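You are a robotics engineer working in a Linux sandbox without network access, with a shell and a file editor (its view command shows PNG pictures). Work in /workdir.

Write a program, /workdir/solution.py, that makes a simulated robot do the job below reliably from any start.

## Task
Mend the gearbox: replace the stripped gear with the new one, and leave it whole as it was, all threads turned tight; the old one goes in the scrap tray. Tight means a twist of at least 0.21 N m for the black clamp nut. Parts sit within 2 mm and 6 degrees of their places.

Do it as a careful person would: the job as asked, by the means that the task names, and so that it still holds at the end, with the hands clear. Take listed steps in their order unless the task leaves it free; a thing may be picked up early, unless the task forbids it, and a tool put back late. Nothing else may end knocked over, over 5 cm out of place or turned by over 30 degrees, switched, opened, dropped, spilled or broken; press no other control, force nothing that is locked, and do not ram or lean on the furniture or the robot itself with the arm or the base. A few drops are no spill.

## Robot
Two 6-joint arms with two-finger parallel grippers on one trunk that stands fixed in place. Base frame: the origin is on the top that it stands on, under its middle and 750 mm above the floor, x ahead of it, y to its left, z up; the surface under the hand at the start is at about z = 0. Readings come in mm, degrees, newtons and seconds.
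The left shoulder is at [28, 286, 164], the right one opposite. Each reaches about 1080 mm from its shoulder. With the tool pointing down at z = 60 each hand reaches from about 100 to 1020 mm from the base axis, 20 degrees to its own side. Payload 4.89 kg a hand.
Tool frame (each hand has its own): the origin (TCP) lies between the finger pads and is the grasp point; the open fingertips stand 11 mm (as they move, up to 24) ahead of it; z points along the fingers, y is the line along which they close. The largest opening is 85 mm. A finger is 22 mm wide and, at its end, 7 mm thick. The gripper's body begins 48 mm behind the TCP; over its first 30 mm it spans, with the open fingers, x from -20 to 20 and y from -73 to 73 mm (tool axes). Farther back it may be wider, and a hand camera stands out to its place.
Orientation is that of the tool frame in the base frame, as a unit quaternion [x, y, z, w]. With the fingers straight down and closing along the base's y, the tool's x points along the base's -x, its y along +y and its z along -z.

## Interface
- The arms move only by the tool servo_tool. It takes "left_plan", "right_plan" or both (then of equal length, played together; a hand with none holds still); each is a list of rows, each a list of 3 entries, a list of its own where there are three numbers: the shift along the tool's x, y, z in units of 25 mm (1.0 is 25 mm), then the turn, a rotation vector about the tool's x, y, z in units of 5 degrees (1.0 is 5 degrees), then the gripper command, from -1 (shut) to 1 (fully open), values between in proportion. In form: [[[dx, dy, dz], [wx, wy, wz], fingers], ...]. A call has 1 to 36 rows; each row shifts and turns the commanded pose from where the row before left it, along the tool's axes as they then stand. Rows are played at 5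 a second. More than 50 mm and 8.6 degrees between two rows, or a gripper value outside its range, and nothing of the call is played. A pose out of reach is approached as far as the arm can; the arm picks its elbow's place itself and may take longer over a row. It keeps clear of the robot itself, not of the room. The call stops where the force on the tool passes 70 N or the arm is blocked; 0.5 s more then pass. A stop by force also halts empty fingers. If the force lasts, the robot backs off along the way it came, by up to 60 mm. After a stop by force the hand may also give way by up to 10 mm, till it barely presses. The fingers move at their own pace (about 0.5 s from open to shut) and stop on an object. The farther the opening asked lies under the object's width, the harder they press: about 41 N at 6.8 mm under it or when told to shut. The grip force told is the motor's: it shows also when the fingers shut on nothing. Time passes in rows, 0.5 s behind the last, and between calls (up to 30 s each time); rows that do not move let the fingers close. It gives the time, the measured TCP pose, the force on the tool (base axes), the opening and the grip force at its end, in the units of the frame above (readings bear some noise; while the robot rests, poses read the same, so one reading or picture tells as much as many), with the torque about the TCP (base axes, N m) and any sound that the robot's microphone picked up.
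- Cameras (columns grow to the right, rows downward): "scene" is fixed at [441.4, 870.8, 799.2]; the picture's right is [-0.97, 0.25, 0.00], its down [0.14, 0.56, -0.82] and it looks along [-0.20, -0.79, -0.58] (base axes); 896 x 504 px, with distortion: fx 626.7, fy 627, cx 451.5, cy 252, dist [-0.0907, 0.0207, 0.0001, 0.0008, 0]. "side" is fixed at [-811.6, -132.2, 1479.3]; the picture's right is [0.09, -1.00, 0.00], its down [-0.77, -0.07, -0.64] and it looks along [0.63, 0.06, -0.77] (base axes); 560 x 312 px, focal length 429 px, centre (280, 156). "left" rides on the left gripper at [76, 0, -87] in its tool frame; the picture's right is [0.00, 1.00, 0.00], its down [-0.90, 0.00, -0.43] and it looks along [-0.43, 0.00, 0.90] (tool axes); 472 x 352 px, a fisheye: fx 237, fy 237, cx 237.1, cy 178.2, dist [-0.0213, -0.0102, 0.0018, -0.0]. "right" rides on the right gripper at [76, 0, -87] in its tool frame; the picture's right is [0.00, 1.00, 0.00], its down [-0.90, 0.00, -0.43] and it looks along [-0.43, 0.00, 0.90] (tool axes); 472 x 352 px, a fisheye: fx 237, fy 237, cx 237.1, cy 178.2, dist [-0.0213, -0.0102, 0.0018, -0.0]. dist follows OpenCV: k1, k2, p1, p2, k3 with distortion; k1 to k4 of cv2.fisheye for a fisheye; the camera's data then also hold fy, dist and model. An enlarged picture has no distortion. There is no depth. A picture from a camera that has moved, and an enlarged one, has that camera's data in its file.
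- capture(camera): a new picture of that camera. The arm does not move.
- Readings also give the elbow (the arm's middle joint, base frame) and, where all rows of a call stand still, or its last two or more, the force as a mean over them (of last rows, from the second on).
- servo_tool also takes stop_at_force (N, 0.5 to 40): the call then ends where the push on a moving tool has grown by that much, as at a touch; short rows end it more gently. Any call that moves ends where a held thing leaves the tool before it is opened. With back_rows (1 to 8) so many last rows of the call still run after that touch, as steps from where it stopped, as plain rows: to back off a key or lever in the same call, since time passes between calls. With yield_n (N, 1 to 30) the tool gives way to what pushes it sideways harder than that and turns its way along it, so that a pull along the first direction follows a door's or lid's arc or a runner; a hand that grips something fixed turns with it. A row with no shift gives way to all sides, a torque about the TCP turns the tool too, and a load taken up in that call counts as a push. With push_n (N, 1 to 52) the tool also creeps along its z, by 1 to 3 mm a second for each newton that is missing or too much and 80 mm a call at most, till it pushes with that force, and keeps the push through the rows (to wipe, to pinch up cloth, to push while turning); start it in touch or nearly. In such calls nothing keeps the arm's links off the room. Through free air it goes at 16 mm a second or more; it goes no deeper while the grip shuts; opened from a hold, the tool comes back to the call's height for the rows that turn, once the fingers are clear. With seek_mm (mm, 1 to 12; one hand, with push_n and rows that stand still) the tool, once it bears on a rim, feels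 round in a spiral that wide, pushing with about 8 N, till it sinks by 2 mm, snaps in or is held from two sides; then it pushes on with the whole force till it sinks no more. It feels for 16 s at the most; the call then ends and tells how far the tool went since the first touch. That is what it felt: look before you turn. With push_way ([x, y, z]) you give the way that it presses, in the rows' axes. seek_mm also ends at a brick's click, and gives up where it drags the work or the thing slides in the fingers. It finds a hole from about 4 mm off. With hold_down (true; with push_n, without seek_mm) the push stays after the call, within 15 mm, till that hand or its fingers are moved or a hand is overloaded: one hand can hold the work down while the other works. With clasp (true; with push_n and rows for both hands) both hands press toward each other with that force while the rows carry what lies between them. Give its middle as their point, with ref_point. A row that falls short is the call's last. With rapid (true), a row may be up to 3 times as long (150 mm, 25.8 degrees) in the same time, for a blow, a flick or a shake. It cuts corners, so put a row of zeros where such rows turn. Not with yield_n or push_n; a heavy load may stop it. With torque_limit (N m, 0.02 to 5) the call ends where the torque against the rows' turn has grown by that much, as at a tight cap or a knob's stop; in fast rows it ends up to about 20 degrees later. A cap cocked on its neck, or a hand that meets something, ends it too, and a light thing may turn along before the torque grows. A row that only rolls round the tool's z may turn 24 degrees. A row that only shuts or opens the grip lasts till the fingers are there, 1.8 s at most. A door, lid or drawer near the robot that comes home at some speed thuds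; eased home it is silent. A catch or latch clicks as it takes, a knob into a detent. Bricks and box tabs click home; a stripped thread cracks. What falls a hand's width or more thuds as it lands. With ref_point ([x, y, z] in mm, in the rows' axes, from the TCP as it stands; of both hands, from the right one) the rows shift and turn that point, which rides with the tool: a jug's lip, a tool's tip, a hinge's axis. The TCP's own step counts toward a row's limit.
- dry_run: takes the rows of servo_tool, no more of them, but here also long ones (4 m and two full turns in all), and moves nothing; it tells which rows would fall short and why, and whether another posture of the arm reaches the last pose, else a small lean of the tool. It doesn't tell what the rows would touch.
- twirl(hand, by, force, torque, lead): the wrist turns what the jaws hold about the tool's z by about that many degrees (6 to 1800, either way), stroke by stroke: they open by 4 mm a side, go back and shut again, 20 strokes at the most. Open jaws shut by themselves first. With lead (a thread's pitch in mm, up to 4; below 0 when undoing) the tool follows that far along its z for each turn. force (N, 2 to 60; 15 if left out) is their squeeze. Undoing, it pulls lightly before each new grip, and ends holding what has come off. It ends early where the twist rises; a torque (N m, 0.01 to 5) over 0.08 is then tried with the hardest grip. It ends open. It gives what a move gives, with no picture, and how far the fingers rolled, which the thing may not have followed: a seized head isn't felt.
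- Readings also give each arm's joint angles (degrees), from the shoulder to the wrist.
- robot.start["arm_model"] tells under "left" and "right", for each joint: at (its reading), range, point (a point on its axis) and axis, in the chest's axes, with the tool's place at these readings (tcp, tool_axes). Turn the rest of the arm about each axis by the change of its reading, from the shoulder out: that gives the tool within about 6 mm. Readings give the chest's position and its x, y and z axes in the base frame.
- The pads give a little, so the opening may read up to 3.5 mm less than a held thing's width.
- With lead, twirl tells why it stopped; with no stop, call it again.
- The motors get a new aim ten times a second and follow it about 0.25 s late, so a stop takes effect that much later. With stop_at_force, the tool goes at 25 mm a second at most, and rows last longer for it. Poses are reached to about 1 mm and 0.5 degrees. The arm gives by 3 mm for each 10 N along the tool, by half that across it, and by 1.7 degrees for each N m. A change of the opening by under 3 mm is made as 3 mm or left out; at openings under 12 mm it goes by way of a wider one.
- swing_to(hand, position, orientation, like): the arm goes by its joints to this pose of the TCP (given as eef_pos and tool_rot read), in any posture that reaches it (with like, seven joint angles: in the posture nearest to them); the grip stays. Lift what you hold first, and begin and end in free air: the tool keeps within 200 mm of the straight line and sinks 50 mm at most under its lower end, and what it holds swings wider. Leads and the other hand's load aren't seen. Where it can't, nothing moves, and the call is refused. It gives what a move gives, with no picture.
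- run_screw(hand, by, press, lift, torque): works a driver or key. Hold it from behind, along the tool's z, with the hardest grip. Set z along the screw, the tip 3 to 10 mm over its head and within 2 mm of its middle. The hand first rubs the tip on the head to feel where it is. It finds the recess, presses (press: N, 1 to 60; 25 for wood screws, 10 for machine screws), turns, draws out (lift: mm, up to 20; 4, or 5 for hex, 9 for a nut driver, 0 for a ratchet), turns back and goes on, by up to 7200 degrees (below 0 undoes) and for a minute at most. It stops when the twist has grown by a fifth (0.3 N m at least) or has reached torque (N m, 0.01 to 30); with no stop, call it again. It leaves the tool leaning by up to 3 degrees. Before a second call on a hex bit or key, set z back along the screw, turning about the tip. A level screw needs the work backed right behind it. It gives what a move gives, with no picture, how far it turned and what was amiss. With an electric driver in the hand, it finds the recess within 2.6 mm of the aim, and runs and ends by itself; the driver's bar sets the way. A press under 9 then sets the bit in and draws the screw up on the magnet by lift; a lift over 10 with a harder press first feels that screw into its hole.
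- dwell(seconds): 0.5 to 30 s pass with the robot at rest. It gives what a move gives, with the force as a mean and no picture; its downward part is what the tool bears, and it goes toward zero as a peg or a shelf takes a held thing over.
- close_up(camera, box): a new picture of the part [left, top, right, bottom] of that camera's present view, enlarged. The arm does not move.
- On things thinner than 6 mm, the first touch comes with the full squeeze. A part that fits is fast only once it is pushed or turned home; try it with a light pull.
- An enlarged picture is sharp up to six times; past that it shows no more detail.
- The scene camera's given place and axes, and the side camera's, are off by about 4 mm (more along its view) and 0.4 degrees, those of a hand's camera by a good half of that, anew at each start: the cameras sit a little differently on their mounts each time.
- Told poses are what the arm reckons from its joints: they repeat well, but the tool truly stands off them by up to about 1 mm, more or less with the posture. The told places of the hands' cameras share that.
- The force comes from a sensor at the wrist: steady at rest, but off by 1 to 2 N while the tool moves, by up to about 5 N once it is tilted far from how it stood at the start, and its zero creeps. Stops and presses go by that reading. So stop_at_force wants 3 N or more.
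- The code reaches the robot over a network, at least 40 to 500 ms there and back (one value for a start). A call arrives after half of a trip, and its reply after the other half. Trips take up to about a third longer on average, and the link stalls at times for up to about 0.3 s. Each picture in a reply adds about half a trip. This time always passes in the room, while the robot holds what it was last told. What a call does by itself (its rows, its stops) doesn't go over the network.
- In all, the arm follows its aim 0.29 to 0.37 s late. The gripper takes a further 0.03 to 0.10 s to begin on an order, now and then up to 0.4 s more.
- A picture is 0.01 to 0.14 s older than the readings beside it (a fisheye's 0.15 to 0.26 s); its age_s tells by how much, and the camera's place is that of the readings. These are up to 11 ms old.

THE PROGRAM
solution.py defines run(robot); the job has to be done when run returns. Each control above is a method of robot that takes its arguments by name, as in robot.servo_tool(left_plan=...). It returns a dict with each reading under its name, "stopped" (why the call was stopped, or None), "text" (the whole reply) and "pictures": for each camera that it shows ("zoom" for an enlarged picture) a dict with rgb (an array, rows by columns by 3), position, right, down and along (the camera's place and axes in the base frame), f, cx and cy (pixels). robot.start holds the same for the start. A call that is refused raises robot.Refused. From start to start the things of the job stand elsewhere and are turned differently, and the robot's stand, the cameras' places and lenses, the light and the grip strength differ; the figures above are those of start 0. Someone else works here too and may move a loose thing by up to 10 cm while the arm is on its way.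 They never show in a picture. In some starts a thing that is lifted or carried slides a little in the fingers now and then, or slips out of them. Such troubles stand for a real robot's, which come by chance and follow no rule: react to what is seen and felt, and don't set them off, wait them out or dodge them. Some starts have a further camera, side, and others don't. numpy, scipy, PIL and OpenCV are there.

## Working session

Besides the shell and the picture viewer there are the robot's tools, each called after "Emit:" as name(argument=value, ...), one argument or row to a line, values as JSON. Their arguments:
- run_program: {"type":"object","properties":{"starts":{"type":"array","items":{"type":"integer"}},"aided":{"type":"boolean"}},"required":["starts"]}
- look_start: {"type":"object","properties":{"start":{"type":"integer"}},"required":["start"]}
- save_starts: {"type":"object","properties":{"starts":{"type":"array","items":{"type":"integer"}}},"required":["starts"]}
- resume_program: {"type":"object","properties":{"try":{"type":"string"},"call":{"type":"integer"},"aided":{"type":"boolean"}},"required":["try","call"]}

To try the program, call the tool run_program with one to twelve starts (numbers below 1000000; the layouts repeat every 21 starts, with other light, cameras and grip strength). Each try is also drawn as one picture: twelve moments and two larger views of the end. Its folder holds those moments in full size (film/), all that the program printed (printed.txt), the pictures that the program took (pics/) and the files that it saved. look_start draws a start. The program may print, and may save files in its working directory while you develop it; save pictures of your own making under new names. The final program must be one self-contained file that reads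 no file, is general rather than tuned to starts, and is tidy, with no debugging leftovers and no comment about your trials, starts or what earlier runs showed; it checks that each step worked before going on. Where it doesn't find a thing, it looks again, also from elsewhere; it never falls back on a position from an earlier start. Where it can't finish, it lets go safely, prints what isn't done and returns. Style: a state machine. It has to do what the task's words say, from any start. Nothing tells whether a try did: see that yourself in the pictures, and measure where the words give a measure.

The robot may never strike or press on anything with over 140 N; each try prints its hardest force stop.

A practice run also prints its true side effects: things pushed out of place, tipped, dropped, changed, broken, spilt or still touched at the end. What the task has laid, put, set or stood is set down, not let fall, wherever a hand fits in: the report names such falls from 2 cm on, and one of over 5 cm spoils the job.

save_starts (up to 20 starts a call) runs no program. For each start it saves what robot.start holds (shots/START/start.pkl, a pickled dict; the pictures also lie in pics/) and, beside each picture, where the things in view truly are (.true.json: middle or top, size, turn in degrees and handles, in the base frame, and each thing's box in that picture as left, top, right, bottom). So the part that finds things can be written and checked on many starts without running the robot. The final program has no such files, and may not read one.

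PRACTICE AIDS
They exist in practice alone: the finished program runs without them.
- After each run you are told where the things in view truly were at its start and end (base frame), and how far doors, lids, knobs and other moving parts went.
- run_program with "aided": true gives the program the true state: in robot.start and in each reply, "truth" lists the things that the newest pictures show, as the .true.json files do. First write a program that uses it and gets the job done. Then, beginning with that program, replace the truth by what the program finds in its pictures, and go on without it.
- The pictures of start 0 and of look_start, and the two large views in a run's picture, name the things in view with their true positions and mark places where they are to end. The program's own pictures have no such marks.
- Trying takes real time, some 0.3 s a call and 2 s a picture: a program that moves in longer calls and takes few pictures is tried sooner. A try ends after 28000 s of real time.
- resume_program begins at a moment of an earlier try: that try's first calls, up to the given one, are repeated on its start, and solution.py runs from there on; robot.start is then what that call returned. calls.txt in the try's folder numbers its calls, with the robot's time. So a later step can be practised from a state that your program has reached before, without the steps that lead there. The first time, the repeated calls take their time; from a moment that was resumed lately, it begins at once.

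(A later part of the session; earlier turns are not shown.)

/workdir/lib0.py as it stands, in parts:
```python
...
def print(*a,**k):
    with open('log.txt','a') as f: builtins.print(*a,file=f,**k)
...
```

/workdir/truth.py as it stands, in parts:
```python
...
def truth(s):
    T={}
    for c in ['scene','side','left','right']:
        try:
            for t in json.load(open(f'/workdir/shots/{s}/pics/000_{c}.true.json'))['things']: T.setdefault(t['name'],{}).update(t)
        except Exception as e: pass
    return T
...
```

View /workdir/v/a.jpg

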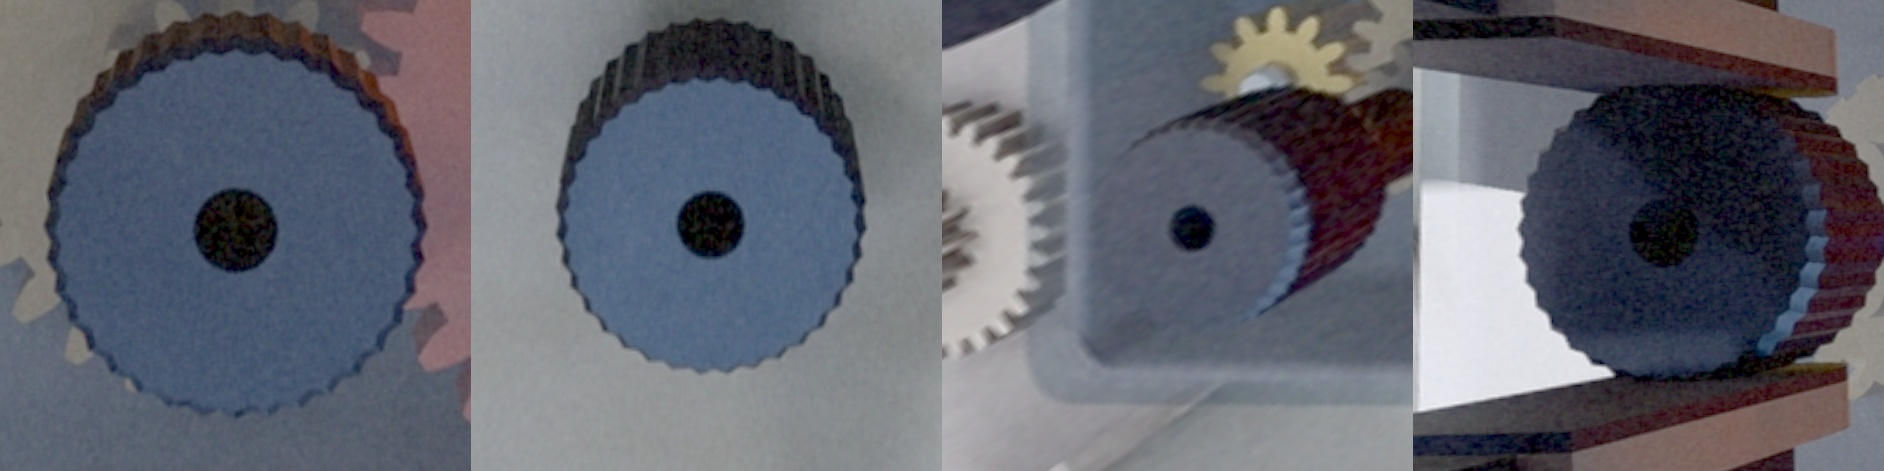

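```bash
cd /workdir && ls && cat src/a_geometry.py src/b_view.py src/c_edges.py
```

```text
dbg.pkl
dev.py
e1.py
e2.py
e3.py
e4.py
e5.py
e6.py
e7.py
fit0.py
fit1.py
kin0.py
lib0.py
mont.py
mount2.pkl
pics
runs
shots
solution.py
src
start0
t1.py
t2.py
t3.py
t3b.py
t4.py
truth.py
v
"""Mends the gearbox: takes it apart, swaps the stripped gear for the new one and builds it up again.

Lengths are in mm and angles in degrees. Poses are 4 x 4 matrices in the base frame unless their name says
otherwise; a part's own frame has its origin where its axis meets its underside.
"""
import itertools
from dataclasses import dataclass, field

import cv2
import numpy as np
from scipy import ndimage, signal
from scipy.spatial.transform import Rotation

UP = np.array([0.0, 0.0, 1.0])


# ---------------------------------------------------------------------------------------------- geometry

def shift(x=0.0, y=0.0, z=0.0):
    pose = np.eye(4)
    pose[:3, 3] = x, y, z
    return pose


def turn(x=0.0, y=0.0, z=0.0):
    pose = np.eye(4)
    pose[:3, :3] = cv2.Rodrigues(np.radians(np.array([x, y, z], float)))[0]
    return pose


def upright(point, yaw=0.0):
    return shift(*point) @ turn(z=yaw)


def inverse(pose):
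    return np.linalg.inv(pose)


def carried(pose, points):
    return np.asarray(points, float) @ pose[:3, :3].T + pose[:3, 3]


def turn_of(pose):
    return Rotation.from_matrix(pose[:3, :3]).as_rotvec(degrees=True)


def bearing(vector):
    return float(np.degrees(np.arctan2(vector[1], vector[0])))


def heading(angle):
    angle = np.radians(angle)
    return np.stack([np.cos(angle), np.sin(angle), np.zeros_like(angle)], -1)


def yaw_of(pose):
    return bearing(pose[:3, 0])


def tilt_of(pose):
    return float(np.degrees(np.arccos(np.clip(pose[2, 2], -1, 1))))


def wrap(angle, period=360.0):
    return (angle + period / 2) % period - period / 2


def length(vector):
    return np.linalg.norm(vector, axis=-1)


def unit(vector):
    return vector / np.maximum(length(vector), 1e-9)[..., None]


def apart(a, b):
    """The level distance between two poses."""
    return float(length(a[:2, 3] - b[:2, 3]))


# ---------------------------------------------------------------------------------------------- pictures

def fingertip(opening):
    """How far the fingertips stand ahead of the TCP at this opening."""
    return float(np.interp(opening, [0, 28, 36, 50, 68, 85], [24.0, 23.7, 22.8, 20.7, 16.8, 11.0]))


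class View:
    """A hand camera's picture, with the poses of the camera and of its hand."""

    def __init__(self, data, mount_error, tool, opening):
        self.data = data
        self.rgb = data["rgb"]
        self.told = shift(*data["position"])
        axes = np.column_stack([data["right"], data["down"], data["along"]])
        self.told[:3, :3] = Rotation.from_matrix(axes).as_matrix()
        self.pose = self.told @ mount_error
        self.tool, self.opening = tool, opening
        self.screens = []
        self.tone = cv2.GaussianBlur(np.log(self.rgb.astype(np.float32) + 25), (0, 0), 0.8)

    @property
    def eye(self):
        return self.pose[:3, 3]

    def pixels(self, local):
        """Where points, given in the camera's frame, lie in the picture."""
        flat, depth = local[..., :2], local[..., 2:]
        if self.data.get("model") == "fisheye":
            off_axis = np.maximum(length(flat), 1e-9)[..., None]
            angle = np.minimum(np.arctan2(off_axis, depth), 1.5)
            flat = flat / off_axis * angle * np.polyval([*self.data["dist"][::-1], 1], angle ** 2)
        else:
            flat = flat / np.maximum(depth, 1.0)
        focal = [self.data["f"], self.data.get("fy", self.data["f"])]
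        return flat * focal + [self.data["cx"] - 0.5, self.data["cy"] - 0.5]

    def project(self, points):
        return self.pixels(carried(inverse(self.pose), points))

    def scale(self, point):
        """Pixels to the millimetre at this point."""
        return self.data["f"] / length(np.asarray(point) - self.eye)

    def sees(self, points):
        """Which points lie in the picture, hidden neither by the gripper nor by a disc listed in screens."""
        local = carried(inverse(self.pose), points)
        spot = self.pixels(local)
        seen = ((spot > 3) & (spot < np.array(self.rgb.shape[1::-1]) - 4)).all(-1)
        seen &= local[..., 2] > 0.53 * length(local)
        to_tool = inverse(self.tool)
        tip = fingertip(self.opening)
        for x, reach, thickness in ((11, tip + 1, 11), (0, tip + 1, 11), (-11, tip + 1, 11), (8, tip - 22, 30),
                                    (-8, tip - 22, 30), (18, tip - 38, 50), (-18, tip - 38, 50)):
            before, hit = self._crossing(to_tool, points, 0, x)
            side = np.abs(hit[..., 1]) - self.opening / 2
            finger = (side > -1) & (side < thickness) & (hit[..., 2] < reach)
            seen &= ~(before & (finger | (hit[..., 2] < -42)))
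        for pose, radius in self.screens:
            before, hit = self._crossing(inverse(pose), points, 2, 0)
            seen &= ~(before & (length(hit) < radius))
        return seen

    def _crossing(self, to_frame, points, axis, level):
        """Where the rays to points cross a coordinate plane of a frame, and whether they do so on their way."""
        eye = carried(to_frame, self.eye)
        ray = carried(to_frame, points) - eye
        share = (level - eye[axis]) / np.where(np.abs(ray[..., axis]) < 1e-6, 1e-6, ray[..., axis])
        return (share > 0) & (share < 0.997), eye + ray * share[..., None]

    def sample(self, image, points):
        spot = self.project(points).astype(np.float32)
        return cv2.remap(image, spot[..., 0], spot[..., 1], cv2.INTER_LINEAR, borderMode=cv2.BORDER_REPLICATE)


def grid(pose, half, step):
    """A square grid of points in a pose's xy plane, indexed by y, then x."""
    line = np.arange(-round(half / step), round(half / step) + 1) * step
    x, y = np.meshgrid(line, line)
    return carried(pose, np.dstack([x, y, np.zeros_like(x)]))


# ---------------------------------------------------------------------------------------------- outlines
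# An outline is an array of edge points, each with its level outward normal: x, y, z, nx, ny, nz.

def circle(radius, z, x=0.0):
    normals = heading(np.linspace(0, 360, int(24 + 2.5 * radius), endpoint=False))
    return np.hstack([normals * radius + [x, 0, z], normals])


def teeth(count, z):
    """The face of an involute gear of module 2, whose pitch radius equals its count; a tooth points along x."""
    def involute(radius):
        pressure = np.arccos(np.minimum(1, count * np.cos(np.radians(20)) / radius))
        return np.tan(pressure) - pressure

    def flank(radius, side):
        half = (np.pi / 2 - BACKLASH) / count + involute(count) - involute(radius)
        return radius * heading(side * np.degrees(half))

    gap = heading(180 / count)
    points, normals = [(count + 1.6) * heading(0), (count - DEDENDUM) * gap], [heading(0), gap]
    for radius, side in itertools.product(count + np.array([-1.6, -0.3, 0.9]), (1, -1)):
        points.append(flank(radius, side))
        normals.append(side * np.cross(UP, unit(flank(radius + 0.05, side) - points[-1])))
    tooth = np.hstack([np.array(points) + z * UP, normals])
    return np.vstack([placed(turn(z=360 * k / count), tooth) for k in range(count)])


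def rectangle(long, wide, z, x=0.0, corner=12.0, spacing=3.0):
    """The straight sides of a rectangle with round corners."""
    sides = []
    for angle, reach, span in ((0, long, wide), (90, wide, long), (180, long, wide), (270, wide, long)):
        along = np.arange(corner - span / 2, span / 2 - corner + 0.1, spacing)
        side = np.array([[reach / 2, y, z, 1, 0, 0] for y in along])
        sides.append(placed(upright([x, 0, 0], angle), side))
    return np.vstack(sides)


def placed(pose, outline):
    return np.hstack([carried(pose, outline[:, :3]), outline[:, 3:] @ pose[:3, :3].T])


def nudge(step):
    return shift(*step[:3]) @ turn(*step[3:])


def edge_frames(view, outline):
    """Where an outline's points lie in a picture, and the directions across its edge there."""
    spots = view.project(outline[:, :3])
    along = unit(view.project(outline[:, :3] + 0.2 * np.cross(UP, outline[:, 3:])) - spots)
    return spots, along[:, ::-1] * [1, -1]


def find_edges(view, spots, across, reach):
    """For each spot the offset in pixels of the likeliest edge within reach, and that edge's strength."""
    steps = np.arange(-np.ceil(reach) - 1.5, np.ceil(reach) + 1.6, 0.5)
    line = (spots[:, None] + steps[None, :, None] * across[:, None]).astype(np.float32)
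    profile = sum(cv2.remap(view.tone, *np.moveaxis(line + np.float32(k * across[:, None, ::-1] * [1, -1]), -1, 0),
                            cv2.INTER_CUBIC, borderMode=cv2.BORDER_REPLICATE) for k in (-1, 0, 1)) / 3
    slope = length(profile[:, 2:] - profile[:, :-2])
    before, here, after, steps = slope[:, :-2], slope[:, 1:-1], slope[:, 2:], steps[2:-2]
    merit = np.sqrt(here) * ((here >= before) & (here > after)) * np.exp(-(steps / reach) ** 2)
    pick = np.arange(len(spots)), merit.argmax(1)
    bend = np.minimum(before[pick] - 2 * here[pick] + after[pick], -1e-6)
    offset = steps[pick[1]] + np.clip(0.25 * (before[pick] - after[pick]) / bend, -0.25, 0.25)
    return offset, here[pick] * (merit[pick] > 0)


def match(view, outline, pose, reach):
    """Pairs the visible points of a part's outline with edges: gives points, edge spots, directions, weights."""
    outline = outline[view.sees(carried(pose, outline[:, :3]))]
    if len(outline) < 6:
        return None
    spots, across = edge_frames(view, placed(pose, outline))
    scale = view.scale(carried(pose, outline[:, :3].mean(0)))
    offset, strength = find_edges(view, spots, across, max(2.0, reach * scale))
    weight = strength ** 2 / (strength ** 2 + 0.035 ** 2)
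    return outline[:, :3], spots + across * offset[:, None], across, weight, scale


def agreement(view, outline, pose):
    """The share of an outline's visible points that lie on an edge, and how many are visible."""
    paired = match(view, outline, pose, 0.6)
    if paired is None:
        return 0.0, 0
    points, found, across, weight, scale = paired
    miss = np.abs(((view.project(carried(pose, points)) - found) * across).sum(1))
    return float(np.mean(weight * (miss < max(0.6, 0.25 * scale)))), len(points)


def fit(views, outline, pose, leeway, reaches=(1.5, 0.8, 0.5, 0.4), mount_leeway=None):
    """Moves a pose until the outline lies on the views' edges.

    leeway tells how far each of the pose's six values may be off, in its own frame. With mount_leeway the
    error of the camera's mount is fitted too, and given as well.
    """
    spread = np.array([*leeway, *(mount_leeway or [0] * 6)], float)
    free = np.flatnonzero(spread)
    step = np.zeros(12)
    cameras = [view.pose for view in views]

    def misses(step, pairs):
        part, mount = pose @ nudge(step[:6]), nudge(step[6:])
        return np.concatenate([((view.pixels(carried(inverse(camera @ mount) @ part, points)) - found) * across).sum(1)
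                               for view, camera, (points, found, across, _, _) in pairs])

    for reach in reaches:
        pairs = [(view, camera, match(view, outline, pose @ nudge(step[:6]), reach))
                 for view, camera in zip(views, cameras)]
        pairs = [pair for pair in pairs if pair[2]]
        if not pairs:
            break
        trust = np.concatenate([pair[2][3] for pair in pairs])
        slack = np.concatenate([np.full(len(pair[2][3]), max(0.5, 0.35 * reach * pair[2][4])) for pair in pairs])
        miss = misses(step, pairs)
        slopes = np.column_stack([(misses(step + 0.01 * np.eye(12)[k], pairs) - miss) / 0.01 for k in free])
        change = np.zeros(len(free))
        for _ in range(6):
            weighted = slopes.T * trust / (slack ** 2 + (miss + slopes @ change) ** 2) / 3
            change = -np.linalg.solve(weighted @ slopes + np.diag(spread[free] ** -2),
                                      weighted @ miss + step[free] / spread[free] ** 2)
        step[free] += change
        for view, camera in zip(views, cameras):
            view.pose = camera @ nudge(step[6:])
    fitted = pose @ nudge(step[:6])
    return (fitted, nudge(step[6:])) if mount_leeway else fitted


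BACKLASH, DEDENDUM = 0.15, 2.7
```

```bash
cd /workdir && cat lib0.py kin0.py dev.py truth.py mont.py && ls runs shots | head -100
```

```text
import numpy as np, cv2, pickle, time
T0=time.time()
from scipy.spatial.transform import Rotation as Rot

def down(yaw=0.0, pitch=0.0):
    R0 = np.array([[-1,0,0],[0,1,0],[0,0,-1.0]])
    return Rot.from_euler('z',yaw,degrees=True).as_matrix() @ R0 @ Rot.from_euler('y',pitch,degrees=True).as_matrix()

class Bot:
    def __init__(s, robot):
        s.r=robot; s.last=dict(robot.start); s.n=0
        s.grip={h:(-1.0 if robot.start[h+'_finger_force']>20 else min(1,robot.start[h+'_opening']/42.5-1)) for h in ('left','right')}
        s.cmd={h:(s.pos(h),s.rot(h)) for h in ('left','right')}
    def upd(s,o):
        s.last.update({k:v for k,v in o.items() if k!='pictures'}); return o
    def pos(s,h): return np.array(s.last[h+'_eef_pos'],float)
    def rot(s,h): return Rot.from_quat(s.last[h+'_tool_rot']).as_matrix()
    def rows(s,h,way,step=45,turn=8):
        p,R=s.cmd[h]; rows=[]
        for p1,R1 in way:
            p1=p if p1 is None else np.array(p1,float); R1=R if R1 is None else R1
            rv=Rot.from_matrix(R.T@R1).as_rotvec(degrees=True)
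            n=max(1,int(np.ceil(max(np.linalg.norm(p1-p)/step,np.linalg.norm(rv)/turn))))
            d=(p1-p)/n
            for i in range(n):
                rows.append([list(R.T@d/25),list(rv/n/5),s.grip[h]])
                R=R@Rot.from_rotvec(rv/n,degrees=True).as_matrix()
            p=p1
        return rows
    def play(s,h,rows,tag='',**kw):
        for i in range(0,len(rows),36):
            o=s.upd(s.r.servo_tool(**{h+'_plan':rows[i:i+36]},**kw))
            p,R=s.cmd[h]; p0=p
            for d,w,g in rows[i:i+36]:
                p=p+R@np.array(d)*25; R=R@Rot.from_rotvec(np.array(w)*5,degrees=True).as_matrix()
            if o['stopped'] or 'push_n' in kw:
                if set(kw)<={'stop_at_force'} and np.linalg.norm(p-p0)>0.01:
                    u=(p-p0)/np.linalg.norm(p-p0); p=p0+u*(u@(s.pos(h)-p0))
                else: p,R=s.pos(h),s.rot(h)
            s.cmd[h]=(p,R)
            s.show(h,o,tag)
            if o['stopped']: break
        return o
    def show(s,h,o,tag=''):
        extra=[l for l in o['text'].split('\n') if not l.startswith(('time','left_','right_','chest','right joints','left joints'))]
        R=s.rot(h)
        p,Rc=s.cmd[h]
        f=lambda v,n=1:'('+' '.join('%.*f'%(n,x) for x in v)+')'
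        if tag is not None: print(tag,'t%.0f/%.0f'%(o.get('time'),time.time()-T0),h[0],f(s.pos(h)),'y%.1f'%np.degrees(np.arctan2(-R[1,0],-R[0,0])),'e',f(s.pos(h)-p),f(Rot.from_matrix(R@Rc.T).as_rotvec(degrees=True)),'F',f(o.get(h+'_wrist_force')),'Tz',o.get(h+'_wrist_torque')[2],'op',o.get(h+'_opening'),o.get(h+'_finger_force'),*[e[:200].replace('the force on the tool changed by as much as was asked; the commanded pose now lies on the row\'s line, as far along as the tool got','touch') for e in extra])
    def move(s,h,p=None,R=None,step=45,turn=8,tag='',**kw):
        return s.play(h,s.rows(h,[(p,R)],step,turn),tag,**kw)
    def fingers(s,h,mm,n=1,tag='fing'):
        s.grip[h]=float(np.clip(mm/42.5-1,-1,1))
        return s.play(h,[[[0,0,0],[0,0,0],s.grip[h]]]*n,tag)
    def snap(s,cam,name,box=None):
        o=s.r.capture(camera=cam) if box is None else s.r.close_up(camera=cam,box=[int(b) for b in box])
        P=o['pictures'][cam if box is None else 'zoom']
        P['truth']=o.get('truth'); P['state']={k:v for k,v in s.last.items() if k.startswith(('left','right'))}
        pickle.dump(P,open(name+'.pkl','wb'))
        cv2.imwrite(name+'.png',P['rgb'][...,::-1])

        return P
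    def zoom_at(s,cam,name,P,pt,half):
        u=project(P,np.array([pt],float))[0]
        H,W=P['rgb'].shape[:2]
        u=np.clip(u,[half,half],[W-half,H-half])
        return s.snap(cam,name,[u[0]-half,u[1]-half,u[0]+half,u[1]+half])

def project(P,X):
    X=np.asarray(X,float)-P['position']
    x,y,z=X@P['right'],X@P['down'],X@P['along']
    m=P.get('model'); k=P.get('dist')
    if m=='fisheye':
        r=np.hypot(x,y)+1e-12; t=np.arctan2(r,z)
        td=t*(1+k[0]*t**2+k[1]*t**4+k[2]*t**6+k[3]*t**8)
        a,b=x/r*td,y/r*td
    else:
        a,b=x/z,y/z
        if m=='radial':
            r2=a*a+b*b; g=1+k[0]*r2+k[1]*r2**2+k[4]*r2**3
            a,b=a*g+2*k[2]*a*b+k[3]*(r2+2*a*a), b*g+k[2]*(r2+2*b*b)+2*k[3]*a*b
    return np.stack([P['f']*a+P['cx'],P.get('fy',P['f'])*b+P['cy']],-1)

def tr(P,*names):
    print('   truth',[(t['name'][:12],t['centre'],t['yaw'],t['tilt']) for t in P['truth'] if any(n in t['name'] for n in names)])

import builtins
def print(*a,**k):
    with open('log.txt','a') as f: builtins.print(*a,file=f,**k)
def roll(b,h,deg,tag='roll',rate=23.5,**kw):
    n=int(np.ceil(abs(deg)/rate))
    return b.play(h,[[[0,0,0],[0,0,deg/n/5],b.grip[h]]]*n,tag,**kw)
def still(b,h,n,tag='still',**kw):
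    return b.play(h,[[[0,0,0],[0,0,0],b.grip[h]]]*n,tag,**kw)
import numpy as np
SIDE={'left':1,'right':-1}
def ik(h,p,R):
    s=SIDE[h]; B=np.array([60,420*s,164.]); z=R[:,2]
    W=p-242*z; d=W-B; r=np.hypot(*d[:2])
    th=np.arctan2(d[1],d[0])+s*np.arcsin(min(1,134/r))
    u=np.array([np.cos(th),np.sin(th),0]); v=-s*np.array([-u[1],u[0],0]); Z=np.array([0,0,1.])
    a=-(z@Z)*u+(z@u)*Z; a/=np.linalg.norm(a)
    W2=W-100*a; e=W2-B; x,y=e@u,e[2]; D=np.hypot(x,y)
    c=(425**2+D*D-392**2)/(2*425*D)
    q2=np.arctan2(x,y)-np.arccos(np.clip(c,-1,1))
    E=B+425*(np.sin(q2)*u+np.cos(q2)*Z)
    return dict(B=B,u=u,v=v,E=E,W1=W2-134*v,W2=W2,W=W,a=a,th=np.degrees(th),q2=np.degrees(q2),z=z)
def caps(h,p,R,op):
    k=ik(h,p,R); B,v,E,W1,W2,W,a,z=[k[n] for n in 'B v E W1 W2 W a z'.split()]; Z=np.array([0,0,1.])
    T=lambda *c:p+R@np.array(c,float)
    w=op/2
    return {'foot':(B-100*Z,B+20*Z,60),'sh':(B+38*v,B+158*v,60),'up':(B+138*v,B+138*v+(E-B)*400/425,50),'el':(E+27*v,E+147*v,55),'fore':(E+7*v,W1+7*v,38),
     'w1':(W1-13*v,W1+127*v,40),'w2':(W2-10*a,W2+110*a,40),'w3':(W-20*z,W+100*z,40),'body':(T(0,0,-140),T(0,0,-90),42),'cam':(T(76,0,-97),T(76,0,-98),20),'kn':(T(0,-45,-62),T(0,45,-62),20),
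     'f1':(T(0,w+5,-40),T(0,w+3,12),11),'f2':(T(0,-w-5,-40),T(0,-w-3,12),11)}
def sd(a0,a1,b0,b1):
    t=np.linspace(0,1,60)[:,None]; P=a0+(a1-a0)*t; d=b1-b0
    s=np.clip((P-b0)@d/(d@d),0,1)[:,None]
    D=np.linalg.norm(P-b0-s*d,axis=1); return D.min()
import glob,pickle,sys,os,time
for _f in sorted(glob.glob('/workdir/src/*.py')): exec(compile(open(_f).read(),_f,'exec'))
from mont import mont
np.set_printoptions(suppress=True,linewidth=200,precision=2)
def load(f,err=np.eye(4),h=None):
    P=pickle.load(open(f,'rb')); st=P['state']
    h=h or min(('left','right'),key=lambda h:np.linalg.norm(np.array(st[h+'_eef_pos'])-P['position']))
    T=shift(*st[h+'_eef_pos']); T[:3,:3]=Rotation.from_quat(st[h+'_tool_rot']).as_matrix()
    v=View(P,err,T,st[h+'_opening']); v.hand=h; v.truth={t['name']:t for t in P.get('truth') or []}; return v
def draw(v,items,k=2,crop=None):
    im=cv2.resize(np.ascontiguousarray((255*(v.rgb[...,::-1]/255.)**0.7).astype(np.uint8)),None,fx=k,fy=k,interpolation=cv2.INTER_CUBIC)
    for o,pose in items:
        X=carried(pose,o[:,:3]); s=v.sees(X)
        for u,ok in zip(v.project(X),s):
            if np.abs(u).max()<3000: cv2.circle(im,tuple((((u+.5)*k-.5)*16).astype(int).tolist()),14,(0,255,0) if ok else (0,0,255),-1,cv2.LINE_AA,4)
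    return im
def ps(T): return '(%.2f %.2f %.2f) yaw %.2f tilt %.2f'%(*T[:3,3],yaw_of(T),tilt_of(T))
import json,pickle
def truth(s):
    T={}
    for c in ['scene','side','left','right']:
        try:
            for t in json.load(open(f'/workdir/shots/{s}/pics/000_{c}.true.json'))['things']: T.setdefault(t['name'],{}).update(t)
        except Exception as e: pass
    return T
def start(s): return pickle.load(open(f'/workdir/shots/{s}/start.pkl','rb'))
import cv2,numpy as np
def mont(ims,cols,size=None,labels=None):
    if size is None: size=(ims[0].shape[1],ims[0].shape[0])
    o=[]
    for i,im in enumerate(ims):
        if im.ndim==2: im=cv2.cvtColor(im,cv2.COLOR_GRAY2BGR)
        im=cv2.resize(im,size,interpolation=cv2.INTER_AREA if size[0]<im.shape[1] else cv2.INTER_CUBIC)
        if labels is not None: cv2.putText(im,str(labels[i]),(4,16),cv2.FONT_HERSHEY_SIMPLEX,0.55,(0,255,255),2)
        o.append(im)
    while len(o)%cols: o.append(np.zeros_like(o[0]))
    return np.vstack([np.hstack(o[i:i+cols]) for i in range(0,len(o),cols)])
if __name__=='__main__':
    import sys,os
    out,cols,w=sys.argv[1],int(sys.argv[2]),int(sys.argv[3])
    fs=sys.argv[4:]
    ims=[cv2.imread(f) for f in fs]
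    h=int(w*ims[0].shape[0]/ims[0].shape[1])
    cv2.imwrite(out,mont(ims,cols,(w,h),[os.path.basename(f)[:-4] for f in fs]))
runs:
003_start2
004_start2
005_start2
006_start2
007_start10
007_start12
007_start17
008_start0
008_start1
008_start10
008_start11
008_start12
008_start13
008_start15
008_start17
008_start4
008_start7
009_start2

shots:
0
1
10
11
12
13
14
15
16
17
18
19
2
20
21
22
23
24
25
26
27
28
29
3
30
31
32
33
34
35
36
37
38
39
4
5
6
7
8
9
```

```bash
cd /workdir && ls runs/008_start0 && python3 mont.py v/a.jpg 4 472 runs/008_start{0,4,11}/sv{0,1}_left.png runs/008_start{0,4,11}/sv{0,1}_right.png && python3 -c "
from truth import *
for k,v in truth(0).items(): print(k,{a:b for a,b in v.items() if a not in ('name','box')})
"
```

```text
calls.txt
film
film.png
pics
printed.txt
probes.pkl
solution.py
sv0_left.pkl
sv0_left.png
sv0_right.pkl
sv0_right.png
sv1_left.pkl
sv1_left.png
sv1_right.pkl
sv1_right.png
z_case.pkl
z_case.png
z_new.pkl
z_new.png
gearbox case {'centre': [142.0, -8.0, 45.0], 'size': [170.0, 104.0, 90.0], 'yaw': -72.0, 'tilt': 0, 'foot_top_z': [0.0, 90.0]}
brass pinion {'centre': [125.0, 45.0, 59.0], 'size': [27.0, 27.0, 10.0], 'yaw': -72.0, 'tilt': 0, 'foot_top_z': [54.0, 64.0]}
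new gear {'centre': [238.0, 250.0, 14.0], 'size': [59.0, 59.0, 20.0], 'yaw': -83.0, 'tilt': 0, 'foot_top_z': [4.0, 25.0]}
orange output gear {'centre': [152.0, -38.0, 82.0], 'size': [75.0, 75.0, 33.0], 'yaw': -72.0, 'tilt': 0, 'foot_top_z': [65.0, 98.0]}
clear gearbox cover {'centre': [142.0, -8.0, 84.0], 'size': [156.0, 92.0, 16.0], 'yaw': -72.0, 'tilt': 0, 'foot_top_z': [76.0, 92.0]}
black clamp nut {'centre': [137.0, 7.0, 93.0], 'size': [30.0, 30.0, 26.0], 'yaw': -72.0, 'tilt': 0, 'foot_top_z': [80.0, 106.0]}
stripped gear {'centre': [137.0, 7.0, 64.0], 'size': [59.0, 59.0, 20.0], 'yaw': -72.0, 'tilt': 0, 'foot_top_z': [54.0, 75.0]}
gears scrap {'top': [212.0, -373.0, 4.0], 'size': [144.0, 124.0], 'yaw': -73.0}
gearbox leaflet {'centre': [468.0, -90.0, 133.0], 'size': [420.0, 193.0, 265.0], 'yaw': -99.0, 'tilt': 0, 'foot_top_z': [0.0, 265.0]}
spares tray {'centre': [242.0, 251.0, 21.0], 'size': [150.0, 130.0, 41.0], 'yaw': -83.0, 'tilt': 0, 'foot_top_z': [0.0, 41.0]}
```

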